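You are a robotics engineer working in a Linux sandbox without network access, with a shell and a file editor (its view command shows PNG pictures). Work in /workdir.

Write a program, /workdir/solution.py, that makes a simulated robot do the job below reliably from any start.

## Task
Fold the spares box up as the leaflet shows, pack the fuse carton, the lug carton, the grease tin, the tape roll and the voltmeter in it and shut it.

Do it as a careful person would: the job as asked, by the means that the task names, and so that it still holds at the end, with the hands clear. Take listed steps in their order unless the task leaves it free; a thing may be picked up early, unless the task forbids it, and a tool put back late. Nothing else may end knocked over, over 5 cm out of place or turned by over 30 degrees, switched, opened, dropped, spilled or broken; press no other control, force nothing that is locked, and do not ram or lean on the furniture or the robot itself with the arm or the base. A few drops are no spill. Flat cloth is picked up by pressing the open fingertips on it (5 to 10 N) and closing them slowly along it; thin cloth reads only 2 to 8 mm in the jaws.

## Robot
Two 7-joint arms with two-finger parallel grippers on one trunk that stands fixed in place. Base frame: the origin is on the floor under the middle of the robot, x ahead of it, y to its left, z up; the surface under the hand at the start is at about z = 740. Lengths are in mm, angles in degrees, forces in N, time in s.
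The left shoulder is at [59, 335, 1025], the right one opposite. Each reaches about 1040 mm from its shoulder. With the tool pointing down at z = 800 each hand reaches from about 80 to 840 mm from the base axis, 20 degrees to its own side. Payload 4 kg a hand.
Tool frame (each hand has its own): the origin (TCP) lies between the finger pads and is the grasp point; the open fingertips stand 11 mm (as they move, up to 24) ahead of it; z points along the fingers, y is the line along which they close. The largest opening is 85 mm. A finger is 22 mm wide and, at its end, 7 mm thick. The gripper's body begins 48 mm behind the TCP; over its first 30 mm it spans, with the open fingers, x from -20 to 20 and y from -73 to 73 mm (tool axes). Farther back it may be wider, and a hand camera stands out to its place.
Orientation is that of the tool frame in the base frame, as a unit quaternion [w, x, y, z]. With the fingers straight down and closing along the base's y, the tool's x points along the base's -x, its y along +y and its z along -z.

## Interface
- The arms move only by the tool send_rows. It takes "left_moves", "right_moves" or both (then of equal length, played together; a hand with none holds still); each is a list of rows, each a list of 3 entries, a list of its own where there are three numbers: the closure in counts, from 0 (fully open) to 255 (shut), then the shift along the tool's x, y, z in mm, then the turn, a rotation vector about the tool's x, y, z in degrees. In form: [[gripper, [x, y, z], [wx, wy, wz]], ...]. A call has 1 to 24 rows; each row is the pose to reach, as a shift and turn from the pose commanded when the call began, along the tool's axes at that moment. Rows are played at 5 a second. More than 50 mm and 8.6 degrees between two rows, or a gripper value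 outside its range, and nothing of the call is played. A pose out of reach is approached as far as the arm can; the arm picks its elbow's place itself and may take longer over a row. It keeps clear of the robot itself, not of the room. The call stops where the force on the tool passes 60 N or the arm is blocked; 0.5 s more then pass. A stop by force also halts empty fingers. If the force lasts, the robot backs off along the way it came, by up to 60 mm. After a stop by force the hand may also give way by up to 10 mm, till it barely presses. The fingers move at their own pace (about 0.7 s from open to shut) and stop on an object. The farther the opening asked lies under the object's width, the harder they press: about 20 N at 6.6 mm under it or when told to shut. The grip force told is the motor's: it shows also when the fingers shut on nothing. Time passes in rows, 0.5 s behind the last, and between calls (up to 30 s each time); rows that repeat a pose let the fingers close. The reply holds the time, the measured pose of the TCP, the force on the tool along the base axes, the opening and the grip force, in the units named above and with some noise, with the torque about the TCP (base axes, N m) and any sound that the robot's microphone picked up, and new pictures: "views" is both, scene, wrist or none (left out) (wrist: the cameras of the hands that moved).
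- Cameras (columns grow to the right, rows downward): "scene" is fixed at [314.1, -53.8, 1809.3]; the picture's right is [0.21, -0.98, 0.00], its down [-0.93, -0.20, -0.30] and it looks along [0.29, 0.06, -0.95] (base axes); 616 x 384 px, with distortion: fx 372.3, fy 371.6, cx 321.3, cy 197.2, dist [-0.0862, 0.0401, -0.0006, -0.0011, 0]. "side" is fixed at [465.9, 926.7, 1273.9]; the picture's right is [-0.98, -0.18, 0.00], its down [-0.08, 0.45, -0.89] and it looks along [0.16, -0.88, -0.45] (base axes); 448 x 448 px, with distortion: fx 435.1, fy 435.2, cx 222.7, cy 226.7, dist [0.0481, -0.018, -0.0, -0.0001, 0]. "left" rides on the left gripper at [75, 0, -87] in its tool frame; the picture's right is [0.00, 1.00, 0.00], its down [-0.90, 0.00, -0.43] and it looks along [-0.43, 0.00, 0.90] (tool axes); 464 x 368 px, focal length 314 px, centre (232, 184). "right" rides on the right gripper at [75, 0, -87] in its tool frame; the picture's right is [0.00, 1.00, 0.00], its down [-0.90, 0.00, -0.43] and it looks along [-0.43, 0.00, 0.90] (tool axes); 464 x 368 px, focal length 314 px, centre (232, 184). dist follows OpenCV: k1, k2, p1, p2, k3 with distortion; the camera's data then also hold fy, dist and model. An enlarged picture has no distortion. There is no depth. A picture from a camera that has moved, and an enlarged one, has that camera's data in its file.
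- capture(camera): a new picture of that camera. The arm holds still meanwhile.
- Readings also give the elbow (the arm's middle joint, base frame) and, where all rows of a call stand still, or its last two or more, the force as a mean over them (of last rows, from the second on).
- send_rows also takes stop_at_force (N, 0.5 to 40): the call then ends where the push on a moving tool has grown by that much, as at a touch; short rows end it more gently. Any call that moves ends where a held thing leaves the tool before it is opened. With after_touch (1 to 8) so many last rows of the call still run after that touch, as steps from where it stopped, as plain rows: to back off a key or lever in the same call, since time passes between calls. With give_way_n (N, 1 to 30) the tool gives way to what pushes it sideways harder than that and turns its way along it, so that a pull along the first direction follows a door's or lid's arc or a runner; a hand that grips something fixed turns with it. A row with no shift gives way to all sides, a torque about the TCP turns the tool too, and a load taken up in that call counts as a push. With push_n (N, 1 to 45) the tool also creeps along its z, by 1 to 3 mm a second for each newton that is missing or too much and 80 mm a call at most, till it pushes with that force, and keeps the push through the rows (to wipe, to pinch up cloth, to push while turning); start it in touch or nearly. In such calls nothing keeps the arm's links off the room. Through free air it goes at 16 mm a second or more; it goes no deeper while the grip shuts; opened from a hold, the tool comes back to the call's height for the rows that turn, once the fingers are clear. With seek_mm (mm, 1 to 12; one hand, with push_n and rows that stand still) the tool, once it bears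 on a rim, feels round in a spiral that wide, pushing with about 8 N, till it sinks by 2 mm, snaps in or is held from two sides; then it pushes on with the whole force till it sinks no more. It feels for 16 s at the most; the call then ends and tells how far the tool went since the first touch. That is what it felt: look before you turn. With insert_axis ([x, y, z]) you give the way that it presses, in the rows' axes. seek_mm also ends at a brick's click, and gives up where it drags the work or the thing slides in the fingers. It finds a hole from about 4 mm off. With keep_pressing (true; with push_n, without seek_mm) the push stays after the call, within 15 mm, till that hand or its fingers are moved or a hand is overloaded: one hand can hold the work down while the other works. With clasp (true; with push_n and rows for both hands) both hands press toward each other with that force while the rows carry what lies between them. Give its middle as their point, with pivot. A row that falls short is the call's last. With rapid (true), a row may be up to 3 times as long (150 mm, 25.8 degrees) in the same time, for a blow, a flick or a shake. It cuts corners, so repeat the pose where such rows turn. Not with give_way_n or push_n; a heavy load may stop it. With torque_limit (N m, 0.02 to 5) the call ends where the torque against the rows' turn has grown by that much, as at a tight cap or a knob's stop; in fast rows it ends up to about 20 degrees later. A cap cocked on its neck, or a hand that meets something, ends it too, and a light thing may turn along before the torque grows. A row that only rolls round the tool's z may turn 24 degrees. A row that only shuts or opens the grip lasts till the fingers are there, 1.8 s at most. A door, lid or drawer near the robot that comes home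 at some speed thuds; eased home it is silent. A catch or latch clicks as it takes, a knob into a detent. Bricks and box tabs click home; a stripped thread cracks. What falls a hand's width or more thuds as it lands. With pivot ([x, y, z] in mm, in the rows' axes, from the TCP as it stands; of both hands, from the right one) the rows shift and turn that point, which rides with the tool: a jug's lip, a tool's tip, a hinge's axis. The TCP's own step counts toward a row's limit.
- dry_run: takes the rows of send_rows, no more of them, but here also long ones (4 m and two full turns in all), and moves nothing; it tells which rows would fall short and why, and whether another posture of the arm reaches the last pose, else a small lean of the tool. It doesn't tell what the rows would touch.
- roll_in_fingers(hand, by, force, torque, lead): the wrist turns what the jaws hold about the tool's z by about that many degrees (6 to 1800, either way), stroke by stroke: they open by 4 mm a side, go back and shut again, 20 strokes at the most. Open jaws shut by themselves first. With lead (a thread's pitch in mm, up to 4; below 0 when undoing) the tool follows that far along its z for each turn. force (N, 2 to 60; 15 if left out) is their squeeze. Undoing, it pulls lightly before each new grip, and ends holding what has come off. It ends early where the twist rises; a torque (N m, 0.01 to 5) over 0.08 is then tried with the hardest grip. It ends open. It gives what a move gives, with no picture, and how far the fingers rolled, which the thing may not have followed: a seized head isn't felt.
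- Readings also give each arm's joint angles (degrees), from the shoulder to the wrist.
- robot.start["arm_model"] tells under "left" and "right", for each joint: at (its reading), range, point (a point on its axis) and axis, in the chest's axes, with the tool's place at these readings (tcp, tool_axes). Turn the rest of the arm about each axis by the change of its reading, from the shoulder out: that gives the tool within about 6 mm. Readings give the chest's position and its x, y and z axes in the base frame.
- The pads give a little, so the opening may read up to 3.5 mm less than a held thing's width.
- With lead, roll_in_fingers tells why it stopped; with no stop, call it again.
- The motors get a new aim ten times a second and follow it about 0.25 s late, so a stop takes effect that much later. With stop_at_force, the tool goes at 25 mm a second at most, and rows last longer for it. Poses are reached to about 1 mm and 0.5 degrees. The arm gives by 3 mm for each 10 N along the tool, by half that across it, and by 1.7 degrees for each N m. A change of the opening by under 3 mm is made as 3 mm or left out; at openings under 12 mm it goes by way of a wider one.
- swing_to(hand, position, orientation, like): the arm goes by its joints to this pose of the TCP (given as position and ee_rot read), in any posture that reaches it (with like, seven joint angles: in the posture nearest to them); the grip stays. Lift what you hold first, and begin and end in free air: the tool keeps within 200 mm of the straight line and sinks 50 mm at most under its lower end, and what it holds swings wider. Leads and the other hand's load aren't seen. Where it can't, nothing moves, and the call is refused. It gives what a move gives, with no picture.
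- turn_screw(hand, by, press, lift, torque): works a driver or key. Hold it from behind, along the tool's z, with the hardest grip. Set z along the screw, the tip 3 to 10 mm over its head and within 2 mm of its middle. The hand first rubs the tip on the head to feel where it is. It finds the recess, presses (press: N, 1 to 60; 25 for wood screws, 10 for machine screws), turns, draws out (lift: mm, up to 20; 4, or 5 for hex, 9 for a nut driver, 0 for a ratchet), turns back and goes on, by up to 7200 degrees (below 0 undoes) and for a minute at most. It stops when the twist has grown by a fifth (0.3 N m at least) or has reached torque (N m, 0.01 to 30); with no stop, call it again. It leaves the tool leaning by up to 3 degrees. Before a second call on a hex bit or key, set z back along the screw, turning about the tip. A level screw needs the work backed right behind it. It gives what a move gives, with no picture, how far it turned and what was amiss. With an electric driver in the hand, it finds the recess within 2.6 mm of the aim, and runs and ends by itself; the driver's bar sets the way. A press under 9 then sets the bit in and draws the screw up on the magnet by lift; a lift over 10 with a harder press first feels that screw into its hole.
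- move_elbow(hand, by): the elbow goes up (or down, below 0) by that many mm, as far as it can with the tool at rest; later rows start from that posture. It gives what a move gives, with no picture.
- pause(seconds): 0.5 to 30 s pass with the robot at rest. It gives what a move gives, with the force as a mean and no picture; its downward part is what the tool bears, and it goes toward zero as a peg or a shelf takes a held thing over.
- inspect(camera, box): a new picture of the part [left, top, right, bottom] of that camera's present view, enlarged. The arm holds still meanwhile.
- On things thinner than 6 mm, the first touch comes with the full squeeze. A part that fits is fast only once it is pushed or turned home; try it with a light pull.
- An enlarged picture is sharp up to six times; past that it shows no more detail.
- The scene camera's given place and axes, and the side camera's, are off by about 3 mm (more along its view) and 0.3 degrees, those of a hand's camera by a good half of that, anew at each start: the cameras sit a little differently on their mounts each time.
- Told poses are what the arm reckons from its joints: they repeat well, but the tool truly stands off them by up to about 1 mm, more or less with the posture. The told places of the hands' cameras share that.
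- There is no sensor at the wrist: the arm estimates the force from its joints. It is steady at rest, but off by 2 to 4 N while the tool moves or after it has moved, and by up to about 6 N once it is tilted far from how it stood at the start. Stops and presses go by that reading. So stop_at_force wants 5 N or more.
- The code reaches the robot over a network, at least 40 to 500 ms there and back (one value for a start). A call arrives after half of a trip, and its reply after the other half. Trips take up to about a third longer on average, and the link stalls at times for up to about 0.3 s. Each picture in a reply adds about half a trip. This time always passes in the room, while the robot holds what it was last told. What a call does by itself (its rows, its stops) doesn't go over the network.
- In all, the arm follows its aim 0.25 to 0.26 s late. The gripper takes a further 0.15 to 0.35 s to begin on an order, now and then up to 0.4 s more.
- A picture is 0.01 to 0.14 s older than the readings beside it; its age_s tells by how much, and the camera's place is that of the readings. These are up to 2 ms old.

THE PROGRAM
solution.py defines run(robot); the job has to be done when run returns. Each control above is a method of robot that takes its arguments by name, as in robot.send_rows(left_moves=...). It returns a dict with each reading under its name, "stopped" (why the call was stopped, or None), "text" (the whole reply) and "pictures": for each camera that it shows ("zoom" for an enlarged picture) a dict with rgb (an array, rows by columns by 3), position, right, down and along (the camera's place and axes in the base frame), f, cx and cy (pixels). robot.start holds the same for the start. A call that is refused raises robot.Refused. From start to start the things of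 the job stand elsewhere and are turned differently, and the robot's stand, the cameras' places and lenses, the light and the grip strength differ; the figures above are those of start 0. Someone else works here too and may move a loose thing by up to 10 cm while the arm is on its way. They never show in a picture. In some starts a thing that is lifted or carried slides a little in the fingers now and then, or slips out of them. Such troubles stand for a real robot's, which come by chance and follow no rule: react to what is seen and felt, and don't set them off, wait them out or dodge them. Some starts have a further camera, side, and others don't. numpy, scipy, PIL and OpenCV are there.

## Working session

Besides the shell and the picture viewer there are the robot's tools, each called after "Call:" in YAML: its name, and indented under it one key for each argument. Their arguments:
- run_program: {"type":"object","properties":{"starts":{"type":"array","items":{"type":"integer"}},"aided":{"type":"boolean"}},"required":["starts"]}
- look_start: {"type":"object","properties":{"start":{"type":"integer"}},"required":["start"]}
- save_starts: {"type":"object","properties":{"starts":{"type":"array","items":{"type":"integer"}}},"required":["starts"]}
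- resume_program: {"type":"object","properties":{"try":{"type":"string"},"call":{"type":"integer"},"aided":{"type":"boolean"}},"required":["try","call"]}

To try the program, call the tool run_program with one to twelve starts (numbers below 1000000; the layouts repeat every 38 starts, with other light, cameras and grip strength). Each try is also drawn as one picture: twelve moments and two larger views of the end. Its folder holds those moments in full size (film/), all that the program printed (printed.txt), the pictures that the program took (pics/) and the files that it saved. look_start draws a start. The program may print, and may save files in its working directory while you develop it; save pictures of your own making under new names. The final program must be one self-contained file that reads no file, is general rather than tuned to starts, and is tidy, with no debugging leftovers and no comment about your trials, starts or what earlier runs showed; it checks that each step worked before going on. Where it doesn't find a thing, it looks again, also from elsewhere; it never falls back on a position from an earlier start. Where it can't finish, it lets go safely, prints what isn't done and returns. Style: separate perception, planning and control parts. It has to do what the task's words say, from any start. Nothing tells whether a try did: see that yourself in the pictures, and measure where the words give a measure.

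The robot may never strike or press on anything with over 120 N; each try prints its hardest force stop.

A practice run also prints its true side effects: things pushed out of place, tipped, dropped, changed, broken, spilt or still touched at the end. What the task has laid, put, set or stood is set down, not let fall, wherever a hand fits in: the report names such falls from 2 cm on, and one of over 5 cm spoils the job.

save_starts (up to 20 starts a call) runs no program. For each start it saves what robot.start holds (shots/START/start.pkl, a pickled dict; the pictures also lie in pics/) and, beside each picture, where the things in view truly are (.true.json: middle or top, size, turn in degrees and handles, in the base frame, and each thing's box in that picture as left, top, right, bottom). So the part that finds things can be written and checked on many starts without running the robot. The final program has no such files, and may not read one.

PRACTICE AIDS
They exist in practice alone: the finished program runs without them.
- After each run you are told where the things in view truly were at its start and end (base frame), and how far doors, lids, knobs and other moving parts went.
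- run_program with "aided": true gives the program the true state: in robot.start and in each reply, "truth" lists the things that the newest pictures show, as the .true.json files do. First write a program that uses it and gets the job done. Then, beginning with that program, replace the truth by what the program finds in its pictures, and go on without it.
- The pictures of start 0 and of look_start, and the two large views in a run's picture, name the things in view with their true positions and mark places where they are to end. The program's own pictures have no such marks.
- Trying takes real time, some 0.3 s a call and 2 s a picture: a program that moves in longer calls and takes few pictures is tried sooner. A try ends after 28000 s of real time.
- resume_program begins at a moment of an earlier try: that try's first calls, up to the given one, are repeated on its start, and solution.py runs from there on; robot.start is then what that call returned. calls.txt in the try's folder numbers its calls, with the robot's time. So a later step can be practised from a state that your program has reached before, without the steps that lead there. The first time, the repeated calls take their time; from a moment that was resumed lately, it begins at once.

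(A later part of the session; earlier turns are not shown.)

```bash
cd /workdir; ls; wc -l d3/*.py; cat d3/job.py
```

```text
__pycache__
d2
d3
d3_before_cast
d3_before_fallen
d3_before_tidy
d3_run063
dev
pics
runs
shots
solution.py
start0
tmp
  114 d3/ctrl.py
   27 d3/dbg.py
   48 d3/dbg2.py
  272 d3/fold.py
   89 d3/geom.py
  387 d3/job.py
    3 d3/mk.py
   76 d3/mock.py
  107 d3/model.py
  155 d3/plan.py
   84 d3/poses.py
    9 d3/r1.py
    9 d3/res.py
  388 d3/see.py
   30 d3/trueeyes.py
 1798 total

# ======================================================================== control: looking, sliding and carrying

ELBOW_UP = vec(-9, 21, 0, 75, -25, 88, 101)     # joint angles for the first lookout
ELBOW_OUT = vec(-40, 62, -79, 87, 31, 54, 52)   # and for the pose over the box
LOOKOUTS = [(250, 520), (420, 470), (310, 600), (170, 440)]     # aside and ahead of the robot
HOVER = 95                                      # height of the fingertips while a spare is looked at or carried
GRASP = 6                                       # height of the fingertips over the foot of a held spare


def lookout(s, number=0):
    """A pose from which a hand's camera sees much of the table."""
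    aside, ahead = LOOKOUTS[number % len(LOOKOUTS)]
    return placed(vec(s * aside, ahead, 340), hand(s, INWARD, 25), grip=OPEN)


def take_posture(arms):
    """Bring both hands high over the table, cameras inward, elbows up and wrists the right way round."""
    hands, ways = Hands(arms, WORK), {}
    for s in NAME:
        here = hands.aim(s)
        here = here.shifted(0, 0, max(0, 240 - here.at(TIP)[2]))
        lean, heading = lean_and_heading(s, here.R)
        rolls = INWARD - heading + vec(-360, 0, 360)
        roll = rolls[np.abs(arms.joints(s)[6] + rolls - ELBOW_UP[6]).argmin()]
        ways[s] = [Pose(here.p, rotation(lean) @ hand(s, heading + part), OPEN) for part in span(0, roll, 92)]
        ways[s].append(lookout(s))
    hands.go(ways)
    settle_posture(arms, ELBOW_UP, 25)


def settle_posture(arms, posture, leeway):
    """Swing an arm whose joints have strayed from a posture back into it; its hand stays where it is."""
    for s in NAME:
        if np.abs(arms.joints(s) - posture).max() > leeway:
            arms.swing(s, arms.aim[s], posture)


def withdraw(arms):
    """Let go of whatever card is pinched and draw both hands back from the table, as far as they get."""
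    hands = Hands(arms, WORK)

    def loosened(s):
        opening = arms.opening(s)
        return hands.aim(s).gripping(closure(min(85, opening + 20))) if opening > 2 else hands.aim(s)

    def drawn_back(s):
        return hands.aim(s) * Pose(-35 * UP, np.eye(3))

    def raised(s):
        return hands.aim(s).shifted(0, 0, max(0, 130 - hands.aim(s).at(TIP)[2]))
    for pose in (loosened, drawn_back, raised):
        with contextlib.suppress(Blocked):
            hands.go({s: [pose(s)] for s in NAME})


def slide_blank(arms, first, last):
    """Hold the blank lightly between two fingers, by opposite edges, and slide it."""
    turn = wrap(last.yaw - first.yaw)
    quarter = rotation(UP * 90 * round((SQUARE - first.yaw - turn / 2) / 90))
    length = apart(first, last) + 2 * abs(turn)

    def at(s, t, gap, height=0.2):
        frame, outward = on_table(*between(first, last, t)), s * quarter @ X
        edge = max(HOLDS, key=lambda point: point @ outward)
        R = frame.R.T @ in_reach(s, frame * placed(edge, quarter @ hand(s, INWARD))).R
        return WORK.inverse() * frame * grounded(touching(edge + gap * outward, outward, R), height)
    hands = Hands(arms, WORK)
    hands.reach({s: [at(s, 0, 9, height) for height in (30, 8)] for s in NAME}, 60)
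    hands.go({s: [at(s, 0, gap) for gap in (9, 4, 0, -2.5)] + [at(s, t, -2.5) for t in span(0, 1, 15 / max(30, length))]
              + [at(s, 1, -2.5), at(s, 1, 3), at(s, 1, 9), at(s, 1, 9, 30)] for s in NAME})


class Carrier:
    """One hand that carries one spare."""

    def __init__(self, arms, eyes, s, name):
        self.arms, self.eyes, self.s, self.name = arms, eyes, s, name
        self.hands, self.spare = Hands(arms, WORK), SPARES[name]
        self.width = self.spare.width if self.spare.jaws else self.spare.length

    def over(self, spot, jaws, height, play):
        """The hand over a spot, with its fingertips at that height and its jaws that much wider than the spare."""
        pose = upright(self.s, spot.x, spot.y, height + tip_depth(self.width + max(play, 0)) - TIP[2], jaws)
        return WORK.inverse() * in_reach(self.s, pose).gripping(closure(self.width + play))

    def go(self, *way):
        self.hands.go({self.s: way})

    def feel(self, pose):
        return self.arms.feel(self.s, WORK * pose)

    def grip(self, play):
        self.go(self.hands.aim(self.s).gripping(closure(self.width + play)))

    def rise(self):
        here = self.hands.aim(self.s)
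        self.go(*(here.shifted(0, 0, t * (HOVER - here.at(TIP)[2])) for t in (0.17, 0.5, 1)))

    def holds(self):
        """Whether the spare is in the jaws; if it isn't, it counts as fallen."""
        held = abs(self.arms.opening(self.s) - self.width) < 4.5
        if not held:
            self.eyes.fallen.add(self.name)
        return held

    def take(self, jaws):
        """Pick the spare up, looking at it twice on the way down; tells whether it is held."""
        s, spot = self.s, self.eyes.spares[self.name]
        floor = self.eyes.floor(spot)
        play = 8 if floor else 14
        self.hands.reach({s: [self.over(spot, jaws, HOVER, play)], -s: [lookout(-s).shifted(-s * 50, 0, -100)]}, HOVER)
        for leeway, height in ((25, 55 if floor else 34), (8, floor + GRASP)):
            seen = self.eyes.look_at_spare(s, self.name, floor)
            if not seen or apart(seen, spot) > leeway:
                break
            jaws += 0 if self.spare.round else wrap(seen.yaw - spot.yaw, 180)
            spot = seen
            self.go(self.over(spot, jaws, min(self.hands.aim(s).at(TIP)[2], 55), play))
            if self.feel(self.over(spot, jaws, height, play)) > 3:
                break
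        else:
            self.grip(-9)
            if self.holds():
                self.rise()
                return self.holds()
            self.grip(play)
        self.rise()
        return False

    def put(self, goal, jaws):
        """Set the spare down at its goal, allowing for how it sits in the jaws; tells whether it is let go."""
        s, floor = self.s, self.eyes.floor(goal)
        self.hands.reach({s: [self.over(goal, jaws, 75, -9)]}, HOVER - 10)
        if not self.holds():
            return True
        seen = self.eyes.look_at_spare(s, self.name, 75 - GRASP)
        along = self.arms.aim[s].R[:2, 0]
        slid = np.subtract(seen[:2], goal[:2]) @ along if seen else 0
        if 3 < abs(slid) < 25:
            goal = Spot(*(goal[:2] - slid * along), goal.yaw)
        self.go(self.over(goal, jaws, 62 if floor else 30, -9))
        landed = self.feel(self.over(goal, jaws, floor + GRASP - 1, -9)) < 12
        if landed:
            self.grip(7)
        self.rise()
        return landed or not self.holds()


# ======================================================================== the job


class Unfinished(Exception):
    """The job can't be carried on."""


# What the lid may look like: shut, come over, fallen half way back, and open.
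LID_STATES = [dict(zip(('back wall', 'lid', 'lid flap'), angles))
              for angles in ((88, 93, 85), (88, 58, 62), (45, 30, 70), (10, 15, 70))]


def both(*parts):
    return [f'{NAME[s]} {part}' for s in NAME for part in parts]


class Job:
    """The steps of the job; each looks at what it has done, and tries again if that isn't enough."""

    def __init__(self, robot):
        self.arms = Arms(robot)
        self.eyes = Eyes(self.arms)

    @property
    def hands(self):
        return Hands(self.arms, on_table(*self.eyes.box))

    def angle(self, crease):
        return self.eyes.angles.get(crease, 0)

    def attempt(self, action, *arguments):
        """Carry out an action; if it is blocked, draw back, and leave it to the next look to judge."""
        try:
            return action(*arguments)
        except Blocked:
            withdraw(self.arms)

    # ---------------------------------------------------------------- looking

    def survey(self, wanted=()):
        """Look over the table, and again from elsewhere as long as something isn't found."""
        for number in range(len(LOOKOUTS) + 1):
            self.attempt(Hands(self.arms, WORK).reach, {s: [lookout(s, number)] for s in NAME}, 110)
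            if number == 0:
                settle_posture(self.arms, ELBOW_UP, 25)
            self.eyes.survey()
            missing = [name for name in wanted if name not in self.eyes.spares] + ['box'] * (not self.eyes.box)
            if not missing and self.eyes.stand:
                return
        if missing:
            raise Unfinished(f'the {missing[0]} is not found')

    def hover_over_box(self, y=60, height=190):
        self.attempt(self.hands.reach, {s: [placed(vec(s * 100, y, height), hand(s, INWARD, 38))] for s in NAME}, 110)
        self.arms.drop_drift()

    def overlook(self, *guesses, y=60, height=190):
        """Look down on the box from both sides, and measure its place and the creases that the guesses name."""
        for ahead, higher in ((0, 0), (-30, 70), (30, 30)):
            self.hover_over_box(y + ahead, height + higher)
            if min(self.arms.joints(s)[5] for s in NAME) < 0:
                self.survey()
                self.hover_over_box(y + ahead, height + higher)
            if self.eyes.look_at_box(*guesses):
                return
        raise Unfinished('the box is not seen well enough')

    # ---------------------------------------------------------------- moving things

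    def carry(self, name, goal):
        """One try at bringing a spare to a goal; tells whether it is seen there."""
        eyes, origin = self.eyes, self.eyes.spares[name]
        s, pick, place = plan_grasp(name, eyes.spares, eyes.stand, eyes.box, goal, self.arms.aim)
        carrier = Carrier(self.arms, eyes, s, name)
        if not carrier.take(pick):
            return False
        for spot, jaws in ((goal, place), (origin, pick)):
            with contextlib.suppress(Blocked):
                if carrier.put(spot, jaws):
                    break
        else:
            raise Unfinished(f'the {name} could not be set down')
        seen = eyes.look_at_spare(s, name, eyes.floor(goal))
        return bool(seen) and apart(seen, goal) < 10

    def place_blank(self):
        """Slide the blank square in front of the robot, setting aside the spares that lie in its way."""
        eyes, route = self.eyes, []
        for _ in range(24):
            self.survey(SPARES)
            route = route or plan_route(eyes.box, eyes.spares, eyes.stand)[1:]
            here = eyes.box
            if len(route) > 1 and apart(here, route[0]) < 15 and abs(wrap(route[0].yaw - here.yaw)) < 5:
                route.pop(0)
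            blockers, turn = in_the_way([here] + route, eyes.spares), abs(wrap(route[0].yaw - here.yaw))
            if blockers:
                self.attempt(self.carry, blockers[0], parking(blockers[0], eyes.spares, eyes.stand, [here] + route))
            elif apart(here, route[0]) > 15 or turn > 5:
                self.attempt(slide_blank, self.arms, here, between(here, route[0], 1 / np.ceil(max(turn, 1) / 45)))
            else:
                return
        raise Unfinished('the blank could not be brought into place')

    def pack(self):
        """Put the spares in the box one by one, till a look into it shows them all."""
        packed = []
        for _ in range(16):
            left = [name for name in SPARES if name not in packed]
            if not left:
                self.overlook({})
                packed = self.eyes.look_into_box()
                if len(packed) == len(SPARES):
                    return
                continue
            name, box = left[0], self.eyes.box
            if name not in self.eyes.spares:
                self.survey([name])
            goal = Spot(*on_table(*box).at([*SPARES[name].place, 0])[:2], box.yaw + SPARES[name].yaw)
            if self.attempt(self.carry, name, goal):
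                packed.append(name)
            else:
                self.overlook({})
        raise Unfinished('not all the spares are in the box')

    # ---------------------------------------------------------------- folding

    def spread_elbows(self):
        """A hand that leans toward the robot draws its elbow over the robot's middle, unless that starts far out."""
        settle_posture(self.arms, ELBOW_OUT, 10)

    def fold_sides(self):
        """Start the crease of each side by tilting the blank about it, then fold both up."""
        sides = {s: NAME[s] + ' side' for s in NAME}
        self.hover_over_box()
        self.eyes.calibrate()
        self.overlook(dict.fromkeys(sides.values(), 0))
        flat = dict(self.eyes.angles)
        for _ in range(8):
            started = [s for s in NAME if self.angle(sides[s]) - flat[sides[s]] >= 7]
            left = [s for s in NAME if self.angle(sides[s]) < 68]
            if not left:
                return
            expected = {side: self.angle(side) for side in sides.values()}
            if not started:
                self.attempt(tilt_by_edge, self.hands)
            elif len(started) == 1:
                self.attempt(tilt_by_side, self.hands, started[0])
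            else:
                for s in left:
                    self.attempt(fold_side, self.hands, s)
                expected = {**dict.fromkeys(sides.values(), 84), **dict.fromkeys(both('front ear', 'back ear'), -12)}
            self.overlook(expected)
        raise Unfinished('the sides are not folded up')

    def fold_ears(self):
        """Fold in both ears of each side."""
        for s in NAME:
            ears = {-1: NAME[s] + ' front ear', 1: NAME[s] + ' back ear'}
            for _ in range(3):
                for end in [end for end in ears if self.angle(ears[end]) < 65]:
                    self.attempt(fold_ear, self.hands, s, end)
                self.overlook({NAME[s] + ' side': 80, **dict.fromkeys(ears.values(), 88)})
                if min(map(self.angle, ears.values())) >= 65:
                    break
            else:
                raise Unfinished(f'the {NAME[s]} ears are not folded in')

    def lock_front_wall(self):
        """Roll the front wall over the ears till its tabs click home and it stays upright by itself."""
        locked = {'front wall': 89, 'wall top': 82, 'inner wall': 97, **dict.fromkeys(both('side'), 89)}
        for _ in range(4):
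            self.spread_elbows()
            self.attempt(make_front_wall, self.hands, self.angle('front wall') > 30)
            self.overlook(locked)
            if self.arms.clicks >= 2 and self.angle('front wall') > 75:
                return
        raise Unfinished('the front wall is not locked')

    def fold_lid(self):
        """Fold the lid's flap and both of its wings in."""
        for part, usual, least in [('lid flap', 59, 35)] + [(wing, 87, 65) for wing in both('lid wing')]:
            for _ in range(3):
                if part == 'lid flap':
                    self.spread_elbows()
                    self.attempt(fold_flap, self.hands)
                else:
                    self.attempt(fold_wing, self.hands, LEFT if 'left' in part else RIGHT, self.angle('back wall'))
                self.overlook({part: usual, 'back wall': 17}, y=130)
                if self.angle(part) >= least:
                    break
            else:
                raise Unfinished(f'the {part} is not folded')

    def lid_turn(self):
        """How far the lid has come over: 0 when it lies flat on the table, 180 when it is shut."""
        return self.angle('back wall') + self.angle('lid')

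    def close_lid(self):
        """One try at shutting the box; the flap is tucked in only once the lid is seen to have come over."""
        if self.lid_turn() < 130:
            box = self.eyes.box
            self.spread_elbows()
            lower_lid(self.hands, self.angle('back wall'), self.angle('lid'))
            if not self.eyes.look_at_box(*LID_STATES[1:]) or self.lid_turn() < 130:
                raise Blocked('the lid has not come over')
            if apart(box, self.eyes.box) < 6:       # it hasn't moved, and the look from above was the better one
                self.eyes.box = box
        tuck_flap(self.hands)

    def shut(self):
        """Shut the lid, till it is seen to lie on the box with its flap turned in."""
        for _ in range(3):
            self.attempt(self.close_lid)
            self.overlook(*LID_STATES, height=225)
            if self.lid_turn() > 170 and self.angle('lid flap') > 55:
                return
        raise Unfinished('the lid is not shut')

    def begin(self):
        """Take a first look with the pictures at hand, and bring the arms into their working posture."""
        self.eyes.survey(self.arms.robot.start['pictures'])
        take_posture(self.arms)


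def run(robot):
    job = Job(robot)
    steps = [('look round', job.begin), ('make room', job.place_blank), ('fold the sides', job.fold_sides),
             ('fold the ears', job.fold_ears), ('lock the front wall', job.lock_front_wall),
             ('fold the flap and the wings', job.fold_lid), ('pack the spares', job.pack), ('shut the lid', job.shut)]
    for number, (_, step) in enumerate(steps):
        try:
            step()
        except (Blocked, Unfinished, robot.Refused) as reason:
            print(f'Stopped: {reason}. Not done:', ', '.join(name for name, _ in steps[number:]))
            with contextlib.suppress(robot.Refused):
                withdraw(job.arms)
            return
    print('The box is folded, packed and shut.')
```

```bash
cd /workdir; cat d3/ctrl.py; cat tmp/mc.py
```

```text
# ======================================================================== control

GRIP_ROWS = 7       # rows that the fingers may need to follow an order
TOUCH = 12          # the force in N that counts as a touch


class Blocked(Exception):
    """A move ended early: something was in the way, or a pose was out of reach."""


class Arms:
    """Moves the hands through poses of the base frame and keeps track of what they were last told."""

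    def __init__(self, robot):
        self.robot, self.reply, self.clicks = robot, robot.start, 0
        self.aim = {s: self.measured(s).gripping(closure(min(85, self.opening(s)))) for s in NAME}

    def measured(self, s):
        w, x, y, z = self.reply[NAME[s] + '_ee_rot']
        return Pose(self.reply[NAME[s] + '_position'], Rotation.from_quat([x, y, z, w]).as_matrix())

    def force(self, s):
        return vec(*self.reply[NAME[s] + '_contact_force'])

    def opening(self, s):
        return self.reply[NAME[s] + '_opening']

    def joints(self, s):
        return vec(*self.reply[NAME[s] + '_joint angles'])

    def call(self, control, **arguments):
        """Use one of the robot's controls, keep its readings and count the clicks that it heard."""
        self.reply = getattr(self.robot, control)(**arguments)
        self.clicks += sum(line.count('click') for line in self.reply['text'].split('\n') if 'heard' in line)

    def wait(self, seconds):
        self.call('pause', seconds=seconds)

    def picture(self, camera):
        return self.robot.capture(camera=camera)['pictures'][camera]

    def drop_drift(self):
        """In free air a hand is where it was told to be, so a difference is an error of the reckoning."""
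        for s in NAME:
            if np.linalg.norm(self.measured(s).p - self.aim[s].p) > 3:
                self.aim[s] = self.measured(s).gripping(self.aim[s].grip)

    def rows(self, s, way, step=48):
        """The way cut into rows that are short enough."""
        rows, a = [], self.aim[s]
        for b in way:
            turn, shift = rotvec(a.R.T @ b.R), b.p - a.p
            only_rolls = np.linalg.norm(shift) < 0.01 and np.hypot(*turn[:2]) < 0.01
            count = max(np.linalg.norm(shift) / step, np.linalg.norm(turn) / (23 if only_rolls else 8.4))
            count = max(1, int(np.ceil(count - 1e-6)))
            grip = a.grip if b.grip is None else b.grip
            rows += [Pose(a.p + shift * k, a.R @ rotation(turn * k), grip) for k in np.arange(1, count + 1) / count]
            a = rows[-1]
        return rows

    def move(self, ways, step=48):
        """Play a way for one hand, or for each at the same time; card that slips in the jaws doesn't end it."""
        rows = {s: self.rows(s, way, step) for s, way in ways.items()}
        for _ in range(12):
            count = max(map(len, rows.values()))
            rows = {s: r + [r[-1]] * (count - len(r)) for s, r in rows.items()}
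            aims = dict(self.aim)
            played = self.send({s: r[:24] for s, r in rows.items()})
            if played == count:
                return
            rest = {s: rows[s][played:] if s in rows else [aims[s]] for s in NAME
                    if s in rows or self.reply['stopped']}
            rows = {s: self.rows(s, way, step) for s, way in rest.items()}
        raise Blocked('the move keeps being stopped')

    def feel(self, s, pose):
        """Move one hand slowly toward a pose till it touches something; returns how far it fell short."""
        try:
            self.send({s: self.rows(s, [pose], 12)}, stop_at_force=TOUCH)
        except Blocked:
            pass
        return np.linalg.norm(self.aim[s].p - pose.p)

    def send(self, rows, **options):
        """Play one call; returns how many of its rows are done."""
        moves = {}
        for s, poses in rows.items():
            steps = [self.aim[s].inverse() * pose for pose in poses]
            moves[NAME[s] + '_moves'] = [[q.grip, q.p.tolist(), rotvec(q.R).tolist()] for q in steps]
        self.call('send_rows', **moves, **options)
        played, stopped = len(poses), self.reply['stopped']
        if stopped:
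            row = re.search(r'row (\d+)', stopped)
            played = int(row.group(1)) - 1 if row else 0
        for s in NAME:
            told = rows[s][min(played, len(poses) - 1)] if s in rows else self.aim[s]
            short = NAME[s] + ' hand out of reach' in self.reply['text']
            self.aim[s] = self.measured(s).gripping(told.grip) if stopped or short else told
        if stopped and 'left the tool' not in stopped:
            raise Blocked(stopped.split(';')[0])
        if 'out of reach' in self.reply['text']:
            raise Blocked('a pose is out of reach')
        return played

    def swing(self, s, pose, like):
        """Take up the pose, in free air, in the posture nearest to those joint angles."""
        x, y, z, w = Rotation.from_matrix(pose.R).as_quat()
        try:
            self.call('swing_to', hand=NAME[s], position=pose.p.tolist(), orientation=[w, x, y, z], like=list(like))
        except self.robot.Refused:
            return
        self.aim[s] = self.measured(s).gripping(self.aim[s].grip) if self.reply['stopped'] else pose

"""Whole job on the kinematic mock; reports how near the two arms come.  mc.py dir seed0 seed1"""
import sys, json, glob, time, os; sys.path.insert(0, '/workdir/d3')
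from mock import *
DIR = sys.argv[1]
exec(''.join(open(f'/workdir/{DIR}/{n}.py').read() for n in ('geom', 'model', 'see', 'poses', 'plan', 'ctrl', 'fold', 'job')))
os.chdir('/tmp')
def truth(n):
    T = {}
    for f in glob.glob(f'/workdir/shots/{n}/pics/*.true.json'):
        for t in json.load(open(f))['things']: T[t['name']] = t
    return T
KNOWN = {}
for f in sorted(glob.glob('/workdir/runs/0[3-6]*_start*/look0[2-9].pkl')):
    n = int(f.split('start')[1].split('/')[0]) % 38
    if len(KNOWN.get(n, {})) >= 1 and all(k in KNOWN[n] for k in [*SPARES, 'leaflet']): continue
    KNOWN[n] = {**pickle.load(open(f, 'rb'))['truth'], **KNOWN.get(n, {})}
class Eyes:
    def __init__(s, arms):
        T = {**KNOWN.get(N, {}), **truth(N)}; t = T['spares box']; s.box = Spot(*t['centre'][:2], t['yaw']); s.angles = {}; s.fallen = set(); s.arms = arms
        s.spares = {k: Spot(*T[k]['centre'][:2], T[k]['yaw']) for k in SPARES}; s.stand = None
        if 'leaflet' in T:
            t = T['leaflet']; s.stand = Spot(*on_table(*t['centre'][:2], t['yaw']).at([210, -96.5, 0])[:2], t['yaw'] + 180)
        globals()['E'] = s; s.goal = None
    def survey(s, *a): pass
    def calibrate(s): s.angles = {'left side': 0, 'right side': 0}
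    def floor(s, spot): return CARD if within(s.box, spot) else 0
    def look_at_box(s, *g): return True
    def look_into_box(s): return list(SPARES)
    def look_at_spare(s, h, name, floor):
        if floor > 20: return None
        p = s.spares[name]
        if not within(s.box, p) and RNG.random() < MOVE:
            for _ in range(20):
                a, r = RNG.uniform(0, 360), RNG.uniform(30, 100); q = Spot(p.x + r * cos(a), p.y + r * sin(a), p.yaw + RNG.uniform(-30, 30))
                if q.x > 290 and distance(BLANK, s.box, vec(q.x, q.y, TABLE)) > 45 and from_stand(s.stand, vec(q.x, q.y, TABLE)) > 60 and all(apart(q, o) > 80 for k, o in s.spares.items() if k != name):
                    s.spares[name] = q; break
        return s.spares[name]
MARK = []
def hook(name, after=None):
    f = globals()[name]
    def g(*a):
        MARK.append((len(m.trace), name)); r = f(*a)
        if after: after(*a)
        return r
    globals()[name] = g
def setter(**k): return lambda *a: E.angles.update({n.replace('_', ' '): v for n, v in k.items()})
hook('take_posture'); hook('withdraw'); hook('slide_blank', lambda arms, a, b: setattr(E, 'box', b))
hook('tilt_by_edge', setter(left_side=16)); hook('tilt_by_side', setter(right_side=16))
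hook('fold_side', lambda h, s: E.angles.update({NAME[s] + ' side': 84}))
hook('fold_ear', lambda h, s, e: E.angles.update({NAME[s] + (' front ear' if e < 0 else ' back ear'): 88}))
hook('make_front_wall', lambda h, r: (E.angles.update({'front wall': 89}), setattr(E.arms, 'clicks', 2)))
hook('fold_flap', setter(lid_flap=59, back_wall=20)); hook('fold_wing', lambda h, s, b: E.angles.update({NAME[s] + ' lid wing': 87, 'back wall': 16}))
hook('lower_lid', setter(back_wall=88, lid=58)); hook('tuck_flap', setter(lid=93, lid_flap=85))
def mhook(cls, name):
    f = getattr(cls, name)
    def g(self, *a, **k):
        MARK.append((len(m.trace), name + (f' {NAME[self.s]} {self.name}' if cls is Carrier else ''))); return f(self, *a, **k)
    setattr(cls, name, g)
for c, n in ((Job, 'survey'), (Job, 'hover_over_box'), (Carrier, 'take'), (Carrier, 'put')): mhook(c, n)
Carrier.holds = lambda s: True
_put = Carrier.put
def put(s, goal, jaws): r = _put(s, goal, jaws); E.spares[s.name] = goal; return r
Carrier.put = put
Arms.force = lambda a, s: vec(0, 0, 20)
def spheres(c, q, g):
    p, R, P, A = c.fk(q); w = (85 - g / 3) / 2; k = 38 + w * 0.45
    L = [(0, s * (w + 5), z, 13) for s in (-1, 1) for z in (8, -12)] + [(0, s * k, -45, 20) for s in (-1, 1)] + [(0, 0, -70, 38), (70, 0, -100, 26)] + [(0, 0, z, 46) for z in (-120, -170, -215, -260, -310)]
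    L = np.array(L, float); W = p + R @ [0, 0, -310]; t = np.linspace(0, 1, 8)[1:, None]
    return np.vstack([p + L[:, :3] @ R.T, W + t * (P[3] - W), P[3] + t * (P[1] - P[3])]), np.r_[L[:, 3], [46] * 14]
def clearance(d):
    (a, ra), (b, rb) = (spheres(m.c[h], d[h][0], d[h][2]) for h in ('left', 'right'))
    D = np.linalg.norm(a[:, None] - b[None], axis=-1) - ra[:, None] - rb[None]; return D.min(), np.unravel_index(D.argmin(), D.shape)
WORST = {}
for seed in range(int(sys.argv[2]), int(sys.argv[3])):
    N = seed % 38; RNG = np.random.default_rng(seed); MOVE = 0 if seed < 38 else 0.2; m = Mock(N); MARK.clear()
    try: j = Job(m)
    except KeyError as e: print(seed, 'no truth of', e); continue
    import io
    with contextlib.redirect_stdout(io.StringIO()) as o: run(m)
    C = [clearance(d) for _, d in m.trace]; out = []
    for (k, name), (k2, _) in zip(MARK, MARK[1:] + [(len(C), '')]):
        if k2 > k:
            i = min(range(k, k2), key=lambda i: C[i][0]); key = name.split()[0]; WORST.setdefault(key, []).append(C[i][0])
            if C[i][0] < 60 and key in ('take', 'put', 'survey', 'hover_over_box', 'slide_blank', 'take_posture', 'withdraw') or C[i][0] < 15:
                out.append(f'{name}@{i - k}:{C[i][0]:.0f}{tuple(map(int, C[i][1]))}')
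    print(seed, f'y{E.box.y:.0f} t{m.t:.0f}', '' if 'folded, packed' in o.getvalue() else o.getvalue().strip()[:60], ' '.join(out), flush=True)
print({k: np.percentile(v, [0, 10, 50]).round().tolist() for k, v in WORST.items()})
```

```bash
cd /workdir; cat d3/fold.py; cat d3/poses.py
```

```text
# ======================================================================== control: the folds


class Hands:
    """Both hands, moved in the frame of something that lies on the table."""

    def __init__(self, arms, frame):
        self.arms, self.frame = arms, frame

    def aim(self, s):
        return self.frame.inverse() * self.arms.aim[s]

    def go(self, ways, step=48):
        self.arms.move({s: [self.frame * pose for pose in way] for s, way in ways.items()}, step)

    def reach(self, ways, height=90):
        """Like go, with a free way to over each hand's first pose before it."""
        self.go({s: self.free_way(s, way[0], height) + way for s, way in ways.items()})

    def free_way(self, s, pose, height):
        """A transit that lasts long enough for the fingers to take their new opening."""
        way = transit(s, self.aim(s), pose, height)
        if way[0].grip == pose.grip:
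            return way
        lift, whole = (len(self.arms.rows(s, [self.frame * step for step in part])) for part in (way[:1], way))
        return way + way[-1:] * (GRIP_ROWS + lift - whole)


def holding(s, x, lean=45):
    """The way of a hand that holds the blank down on its middle line."""
    return pressing(vec(x, 0, CARD), hand(s, INWARD, lean))


def scooping(s, point, lean=35):
    """The part-open hand with its lower finger as a wedge under a side."""
    return jaw(point, hand(s, AWAY, lean), s * X, 40)


def tilt_by_edge(hands):
    """Raise the flat blank by its right edge; that starts the crease of the left side.

    One fingertip lifts the edge a little by friction. The hand then rolls, so that the other finger
    hangs lower, and turns that one against the edge, which can no longer slip off its end.
    """
    def at(angle, turn=8, roll=0, reach=241):
        point = vec(reach * cos(angle) - SIDE + max(0, -42 * sin(turn)), 35, reach * sin(angle) - 0.5)
        R = rotation(UP * turn) @ hand(RIGHT, INWARD, 0, roll)
        return placed(point, R, [11, 21, tip_depth(36)], closure(36))
    hands.reach({LEFT: holding(LEFT, -SIDE), RIGHT: [at(0, reach=260).shifted(0, 0, z) for z in (20, 8)]})
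    lift = [at(0, reach=reach) for reach in span(257, 241, 4)] + [at(angle) for angle in (0, 0.5, 1, 2, 3.5, 5)]
    change = [at(5, 8, roll) for roll in (4, 8, 12, 16)] + [at(5, turn, 16) for turn in (4, 0, -4, -8)]
    tilt = [at(angle, -8, min(16, 3 * angle)) for angle in (*span(7, 42, 2.5), *[42] * 5, *span(39, 0.5, 3.5))]
    hands.go({RIGHT: lift + change + tilt + [at(0.5, -8, 0, 267)]})


def tilt_by_side(hands, s):
    """Raise the blank by its started side; that starts the crease of the other."""
    far = Crease((-s * SIDE, 0, 4), s * X)
    hands.reach({-s: holding(-s, -s * SIDE), s: [scooping(s, vec(s * 160, 0, z)) for z in (20, 4)]})
    angles = [*span(3, 45, 4), *[45] * 6, *span(41, 3, 5)]
    hands.go({s: [scooping(s, vec(s * x, 0, 4)) for x in (146, 135)]
              + [scooping(s, far.at(angle, 230, -CARD / 2)) for angle in angles]
              + [scooping(s, vec(s * x, 0, 4)) for x in (137, 160)]})


def fold_side(hands, s):
    """Fold a started side far over and hold it there, so that it springs back to upright."""
    side = Crease((s * SIDE, 0, CARD / 2), s * X)

    def at(angle):
        return scooping(s, side.at(angle, 35), np.interp(angle, [125, 160], [35, 22]))
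    hands.reach({-s: holding(-s, 0), s: [scooping(s, vec(s * 160, 0, z)) for z in (20, 4)]})
    hands.go({s: [scooping(s, vec(s * x, 0, 4)) for x in (148, 137)] + [at(angle) for angle in span(15, 160, 10)]})
    hands.arms.wait(3.5)
    hands.go({s: [at(angle) for angle in span(148, 80, 14)] + [at(80).shifted(s * 20, 0, 5)]})


def fold_ear(hands, s, end):
    """Fold in the front (end = -1) or the back ear of a raised side."""
    ear, R = Crease((s * (SIDE + 1), end * 70.6, 14), end * Y, -s * X), hand(s, AWAY)
    radius = 42 - 2 * end
    ways = {s: [ear.push(-30, radius, R, 10)]}
    hold = holding(-s, -s * 5, 40)
    if np.linalg.norm(hands.aim(-s).p - hold[-1].p) > 3:
        ways[-s] = hold
    hands.reach(ways, 80)
    hands.go({s: [ear.push(angle, radius, R) for angle in span(-20, 158, 14)]})
    hands.arms.wait(3.5)
    hands.go({s: [ear.push(angle, radius, R) for angle in span(143, 80, 21)] + [ear.push(80, radius, R, 6)]})


ROLLER, HOLDER = RIGHT, LEFT    # the hand that rolls the front wall and the one that holds the box meanwhile
ROLL_X = HOLDER * 62            # where the wall is rolled


def front_hand(toward):
    """The turn of the hand at the front wall; it leans clear of its own shoulder and of the other arm."""
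    return hand(ROLLER, INWARD, 17.5 - toward, toward)


def holding_side(lift=0, grip=SHUT, height=10):
    """The pinch on a side, with the box rolled by that angle about the foot of the other side."""
    point = vec(HOLDER * (2 * SIDE * cos(lift) - SIDE), 32, height + 2 * SIDE * sin(lift))
    return placed(point, hand(HOLDER, AWAY, 0, -18), grip=grip)


def take_side(hands, front_way):
    """Pinch a side of the box, while the other hand makes its way to the front."""
    over = holding_side(grip=closure(50))
    hands.reach({ROLLER: front_way, HOLDER: [over.shifted(HOLDER * 3, 0, 35), over.shifted(HOLDER, 0, 0)]})
    hands.go({HOLDER: [holding_side()]})


def roll_front_wall(hands):
    """Raise the front wall and crease its top and inner part over the ears. The side stays pinched."""
    ready = touching(vec(ROLL_X, -194, CARD), UP, front_hand(35))
    take_side(hands, [ready])
    lowering = [holding_side(lift) for lift in (12, 8, 4, 1)] + [holding_side(height=z) for z in (3, -4)]
    hands.go({HOLDER: [holding_side(lift) for lift in (2, 5, 9, 12, 12, 12)] + lowering,
              ROLLER: [ready.shifted(0, y, 0) for y in (0, 0, 0, 0, 6, 12, 17, 22, 27, 32, 32, 32)]})
    wall = Crease((ROLL_X, -END, CARD / 2), -Y)
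    top = Crease((ROLL_X, -END, RIM - CARD / 2), -Y)
    inner = Crease((ROLL_X, -67.4, RIM - CARD / 2), -Y)
    hands.go({ROLLER: [wall.push(angle, 80, front_hand(35)) for angle in span(16, 90, 9)]
              + [top.push(90 + angle, 42, front_hand(35 - 35 * angle / 90)) for angle in span(0, 90, 12)]
              + [inner.push(180 + angle, 35, front_hand(0)) for angle in span(0, 54, 6)]})
    hands.arms.wait(2)
    off = [placed(vec(ROLL_X, y, z), front_hand(lean)) for y, z, lean in ((-50, 75, 5), (-80, 90, 12), (-110, 95, 20))]
    hands.go({ROLLER: [inner.push(angle, 35, front_hand(0)) for angle in (210, 180)] + off})


def squeeze_front_wall(hands):
    """Catch the rolled wall in the jaws, squeeze it together and ease off, so that the tabs find their slots."""
    def at(y, z, lean, opening=42):
        return jaw(vec(ROLL_X, y, z + abs(2.5 - lean / 7)), front_hand(lean), -Y, opening)

    def together():
        return hands.arms.opening(ROLLER) < 3 * CARD + 2.5
    catch = [at(y, z, 25) for y, z in ((-140, 80), (-135, 60), (-125, 45), (-110, 42), (-95, 42), (-84, 42), (-76, 41))]
    sink = [at(-75.3, *step) for step in ((36, 22), (31, 18), (27, 14), (23, 10), (18, 6), (13, 3), (9, 0), (6, 0))]
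    squeeze = [at(-75.5, z, 0, opening) for opening, z in ((36, 6), (30, 6), (24, 7), (18, 8), (12, 8), (2, 8))]
    hands.go({ROLLER: catch + sink})
    hands.go({ROLLER: [pose for pose in squeeze for _ in range(4)]})
    if not together():
        hands.go({ROLLER: squeeze[-1:] * 12})
    if not together():
        hands.go({ROLLER: [pose.gripping(closure(60)) for pose in reversed(catch + sink)]})
        raise Blocked('the front wall has jammed')
    hands.go({ROLLER: [squeeze[-1].gripping(closure(opening)) for opening in (13, 13, 13, 13, 13, 13, 45)]})


def press_tabs(hands):
    """Press on the wall's top, so that the tabs click home, and let the side go."""
    hands.reach({ROLLER: [touching(vec(0, -70, z), UP, front_hand(0)) for z in (56, 48, 42, 36, 31, 31, 31, 60)]}, 75)
    hands.go({HOLDER: [holding_side(grip=closure(40))]})


def make_front_wall(hands, rolled):
    """One try at the front wall; one that is already rolled is only squeezed and pressed."""
    if rolled:
        take_side(hands, [placed(vec(ROLL_X, -120, 95), front_hand(20))])
        hands.go({HOLDER: [holding_side(height=z) for z in (3, -4)]})
    else:
        roll_front_wall(hands)
    squeeze_front_wall(hands)
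    press_tabs(hands)


FRONT, BACK = LEFT, RIGHT       # the hands at the front wall and at the lid, while the lid is worked on


def fold_flap(hands):
    """Raise the back wall by the lid's flap, then pinch the flap and fold it in."""
    hold = placed(vec(FRONT * 30, -70.7, 12), hand(FRONT, INWARD))
    x = BACK * 40

    def pitched(angle):
        return hinged(vec(0, -END - CARD / 2, 0), X, angle)

    def hook(pitch, back, opening):
        edge = (pitched(pitch) * folded({'back wall': back})['back wall']).at([x, 295.7, 0])
        return jaw(edge - 24 * UP, hand(BACK, OUTWARD, 28), Y, opening)

    def pinch(back, lid, flap, grip=SHUT):
        frame = folded({'back wall': back, 'lid': lid, 'lid flap': flap})['lid flap']
        point = frame.at([x, FLAP_CREASE + 15, CARD / 2])
        return placed(point, rotation(X * (back + lid + flap - 90)) @ hand(BACK, OUTWARD, 28), grip=grip)
    hands.reach({FRONT: [hold.shifted(0, 0, z).gripping(closure(40)) for z in (45, 0)],
                 BACK: [hook(40, 0, 80).shifted(0, 32, 12)]})
    hands.go({FRONT: [hold]})
    hands.go({FRONT: [pitched(angle) * hold for angle in span(0, 40, 8)]})
    path = [(40 * (1 - t), 75 * t) for t in span(0, 1, 0.1)] + [(0, 83), (0, 91), (0, 99)]
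    openings = np.linspace(80, 30, len(path))
    hands.go({BACK: [hook(40, 0, 80).shifted(0, 8, 0)] + [hook(*step, w) for step, w in zip(path, openings)],
              FRONT: [pitched(pitch) * hold for pitch, _ in path[:1] + path]})
    hands.go({BACK: [pinch(88, 12, 0)] * 4})
    hands.go({BACK: [pinch(88 - 83 * t, 12 - 12 * t, 108 * t) for t in span(0, 1, 0.08)]})
    hands.arms.wait(2)
    hands.go({BACK: [pinch(5 + 15 * t, 0, 108 - 38 * t) for t in span(0.2, 1, 0.2)]})
    released = pinch(20, 0, 70, closure(70))
    hands.go({BACK: [released], FRONT: [hold.gripping(closure(40))]})
    hands.go({BACK: [released.shifted(BACK * 50, -20, 80)], FRONT: [hands.aim(FRONT).shifted(0, 0, 70)]})


def fold_wing(hands, s, back):
    """Lay a finger under a wing of the hovering lid, press the lid flat and fold the wing far over."""
    R = hand(s, INWARD, 35, 25)

    def at(angle, gap=0):
        y = np.interp(angle, [45, 120], [185, 208])
        return Crease((s * WING_CREASE, y, CARD / 2), s * X).push(angle, 27, R, gap)

    def on_lid(angle):
        point = folded({'back wall': angle})['lid'].at([-s * 12, 200, CARD])
        return touching(point, UP, hand(-s, INWARD, 40, 15))
    under = grounded(at(33), 1.5)
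    hands.reach({s: [under.shifted(s * 25, 0, 0), under], -s: [on_lid(back + 15)]}, 110)
    hands.go({-s: [on_lid(angle) for angle in span(back + 5, 1, 7)] + [on_lid(0).shifted(0, 0, z) for z in (-6, -13)]})
    hands.go({s: [at(angle) for angle in span(45, 175, 13)]})
    hands.arms.wait(3.5)
    back_off = [at(angle) for angle in span(160, 80, 20)] + [at(80, 15), at(80, 15).shifted(s * 10, 0, 20)]
    let_up = [on_lid(angle) for angle in (-2, 1, 5, 10, 16, 25)]
    hands.go({s: back_off, -s: [hands.aim(-s)] * (len(back_off) - 1) + let_up})


def lid_frame(back, lid):
    return folded({'back wall': back, 'lid': lid})['lid']


def lower_lid(hands, back, lid):
    """With the front wall held down, push the back wall up and the lid over, till its wings are in the box."""
    R = hand(BACK, INWARD, 50)
    flank = np.vstack([TIP_CORNERS] + [TIP_CORNERS[[0, 3, 4, 7]] - depth * UP for depth in range(1, 32)])

    def push(back, lid):
        frame = lid_frame(back, lid)
        point = frame.at([BACK * 76, LID_CREASE + np.interp(back + lid, [15, 90], [105, 90]), 0])
        pose, normal = placed(point, R), frame.R[:, 2]
        points = pose.at(flank)
        return pose.shifted(-normal * ((points[np.abs(points[:, 0]) < 98.5] - point) @ normal).max())
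    under = grounded(push(back, lid), 2)
    hold = [placed(vec(BACK * 10, -END, RIM + z), hand(FRONT, AWAY, 0, 38), TIP - 5 * X) for z in (12, 2, -8, -16)]
    hands.reach({BACK: [under.shifted(BACK * 50, 0, 0), under], FRONT: hold}, 110)
    for way in [push(angle, lid) for angle in span(back, 90, 8)], [push(90, angle) for angle in span(lid + 6, 58, 6)]:
        if hands.arms.force(FRONT)[2] < 10:
            raise Blocked('the front wall is not held')
        hands.go({BACK: way})
    hands.go({FRONT: [hold[1], hold[1].shifted(0, -30, 30), hold[1].shifted(0, -65, 65)]})


def fork(lid, along, gap=0, lean=38, opening=39):
    """The open hand astride the flap's crease: one fingertip on the lid, the other in front of the flap."""
    point = lid_frame(90, lid).at([0, FLAP_CREASE + along, -gap])
    return jaw(point, hand(FRONT, INWARD, 0, lean - 90 + lid), Y, opening)


def tuck_flap(hands):
    """Take the lid over, back the box from behind, turn the flap in behind the front wall and press the lid shut."""
    stop = touching(vec(0, END + CARD / 2, 22), Y, hand(BACK, AWAY, 25))
    hands.reach({FRONT: [fork(56, -13, 25, 48), fork(58, -13, 10, 46), fork(62, -13, 0, 42), fork(66, -13)]}, 130)
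    here = hands.aim(BACK)
    hands.go({BACK: [here.shifted(0, 8, 15), here.shifted(0, 70, 20)]})
    hands.reach({BACK: [stop.shifted(0, 14, 45), stop.shifted(0, 10, 0), stop]}, 100)
    hands.go({FRONT: [fork(66, along) for along in span(-18, -42, 5)]
              + [fork(lid, -42) for lid in (69, 72, 75, 78, 80)]})
    turn_out = [(33, 39), (28, 39), (24, 39), (20, 43), (15, 50), (10, 62), (10, 75)]   # clear of the rim, then open
    hands.go({FRONT: [fork(80, -42, 0, lean, opening) for lean, opening in turn_out]
              + [fork(lid, -42, 0, 90 - lid, 75) for lid in (83, 86, 89, 91, 93)]})
    hands.arms.wait(2.5)
    hands.go({FRONT: [hands.aim(FRONT).shifted(0, y, z) for y, z in ((0, 10), (0, 50), (-30, 120), (-30, 190))],
              BACK: [stop, stop.shifted(0, 12, 0), stop.shifted(BACK * 150, 15, 10), stop.shifted(BACK * 160, 0, 200)]})

# ======================================================================== planning: hand poses


def hand(s, heading, side=0, toward=0):
    """The turn of a hand that leans to its own side and toward the robot, with its camera at that heading."""
    x = vec(-sin(s * heading), cos(heading), 0)
    return rotation(Y * s * side) @ rotation(X * toward) @ np.column_stack([x, np.cross(x, UP), -UP])


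def lean_and_heading(s, R):
    """A hand's turn, split into its lean, as a rotation vector, and its camera's heading."""
    axis = np.cross(R[:, 2], UP)
    size = max(np.linalg.norm(axis), 1e-9)
    lean = axis / size * np.degrees(np.arctan2(size, -R[2, 2]))
    x = rotation(-lean) @ R[:, 0]
    return lean, wrap(s * np.degrees(np.arctan2(-x[0], x[1])) - 40) + 40


def placed(point, R, tool_point=TIP, grip=SHUT):
    """The hand with that turn and with a point of its own frame at a point."""
    return Pose(point - R @ np.asarray(tool_point, float), R, grip)


def touching(point, normal, R):
    """The shut fingers touch a plane at a point, from the side that its normal points to."""
    depth = -(TIP_CORNERS @ R.T) @ normal
    weight = np.exp((depth - depth.max()) / 1.5)
    contact = weight @ TIP_CORNERS / weight.sum()
    return placed(point + (depth.max() + (R @ contact) @ normal) * normal, R, contact)


def jaw(point, R, toward, opening):
    """The open hand with the end of one pad at a point: that of the finger on the side `toward`."""
    side = np.sign(R[:, 1] @ toward)
    return placed(point, R, [0, side * max(opening, 10) / 2, tip_depth(opening)], closure(opening))


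def grounded(pose, height):
    """The shut hand shifted up or down till its lowest corner is at that height."""
    return pose.shifted(0, 0, height - pose.at(TIP_CORNERS)[:, 2].min())


def pressing(point, R, depth=13):
    """Poses that set the shut fingers on a point; the arm's give turns the depth into a steady push."""
    touch = touching(point, UP, R)
    return [touch.shifted(0, 0, z) for z in (12, 2, -depth / 2, -depth)]


class Crease:
    """A crease through a point; its panel lies along `flat` at 0 degrees and along `raised` at 90."""

    def __init__(self, point, flat, raised=UP):
        self.point, self.flat, self.raised = vec(*point), flat, raised

    def outward(self, angle):
        return sin(angle) * self.flat - cos(angle) * self.raised

    def at(self, angle, radius, gap=0.0):
        """A point on the panel's outer face, or that far off it."""
        along = cos(angle) * self.flat + sin(angle) * self.raised
        return self.point + radius * along + (CARD / 2 + gap) * self.outward(angle)

    def push(self, angle, radius, R, gap=0.0):
        """The shut hand against the panel's outer face."""
        return touching(self.at(angle, radius, gap), self.outward(angle), R)


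def transit(s, here, there, height):
    """A way up, round and across to a place over `there`, with the fingertips at least that high.

    The hand rolls the way that its last joint allows. Between leans of different directions
    it stands upright, which keeps the wrist from flipping over.
    """
    here, there = (pose.shifted(0, 0, max(0, height - pose.at(TIP)[2])) for pose in (here, there))
    (lean, first), (new_lean, last) = lean_and_heading(s, here.R), lean_and_heading(s, there.R)
    way = [here]
    if abs(last - first) > 15:
        way += [Pose(here.p, rotation(lean) @ hand(s, h), there.grip) for h in span(first, last, 92)[1:]]
    sizes = np.linalg.norm(lean), np.linalg.norm(new_lean)
    if min(sizes) > 15 and lean @ new_lean < 0.5 * sizes[0] * sizes[1]:
        way.append(Pose((here.p + there.p) / 2, hand(s, last), there.grip))
    return way + [there]
```

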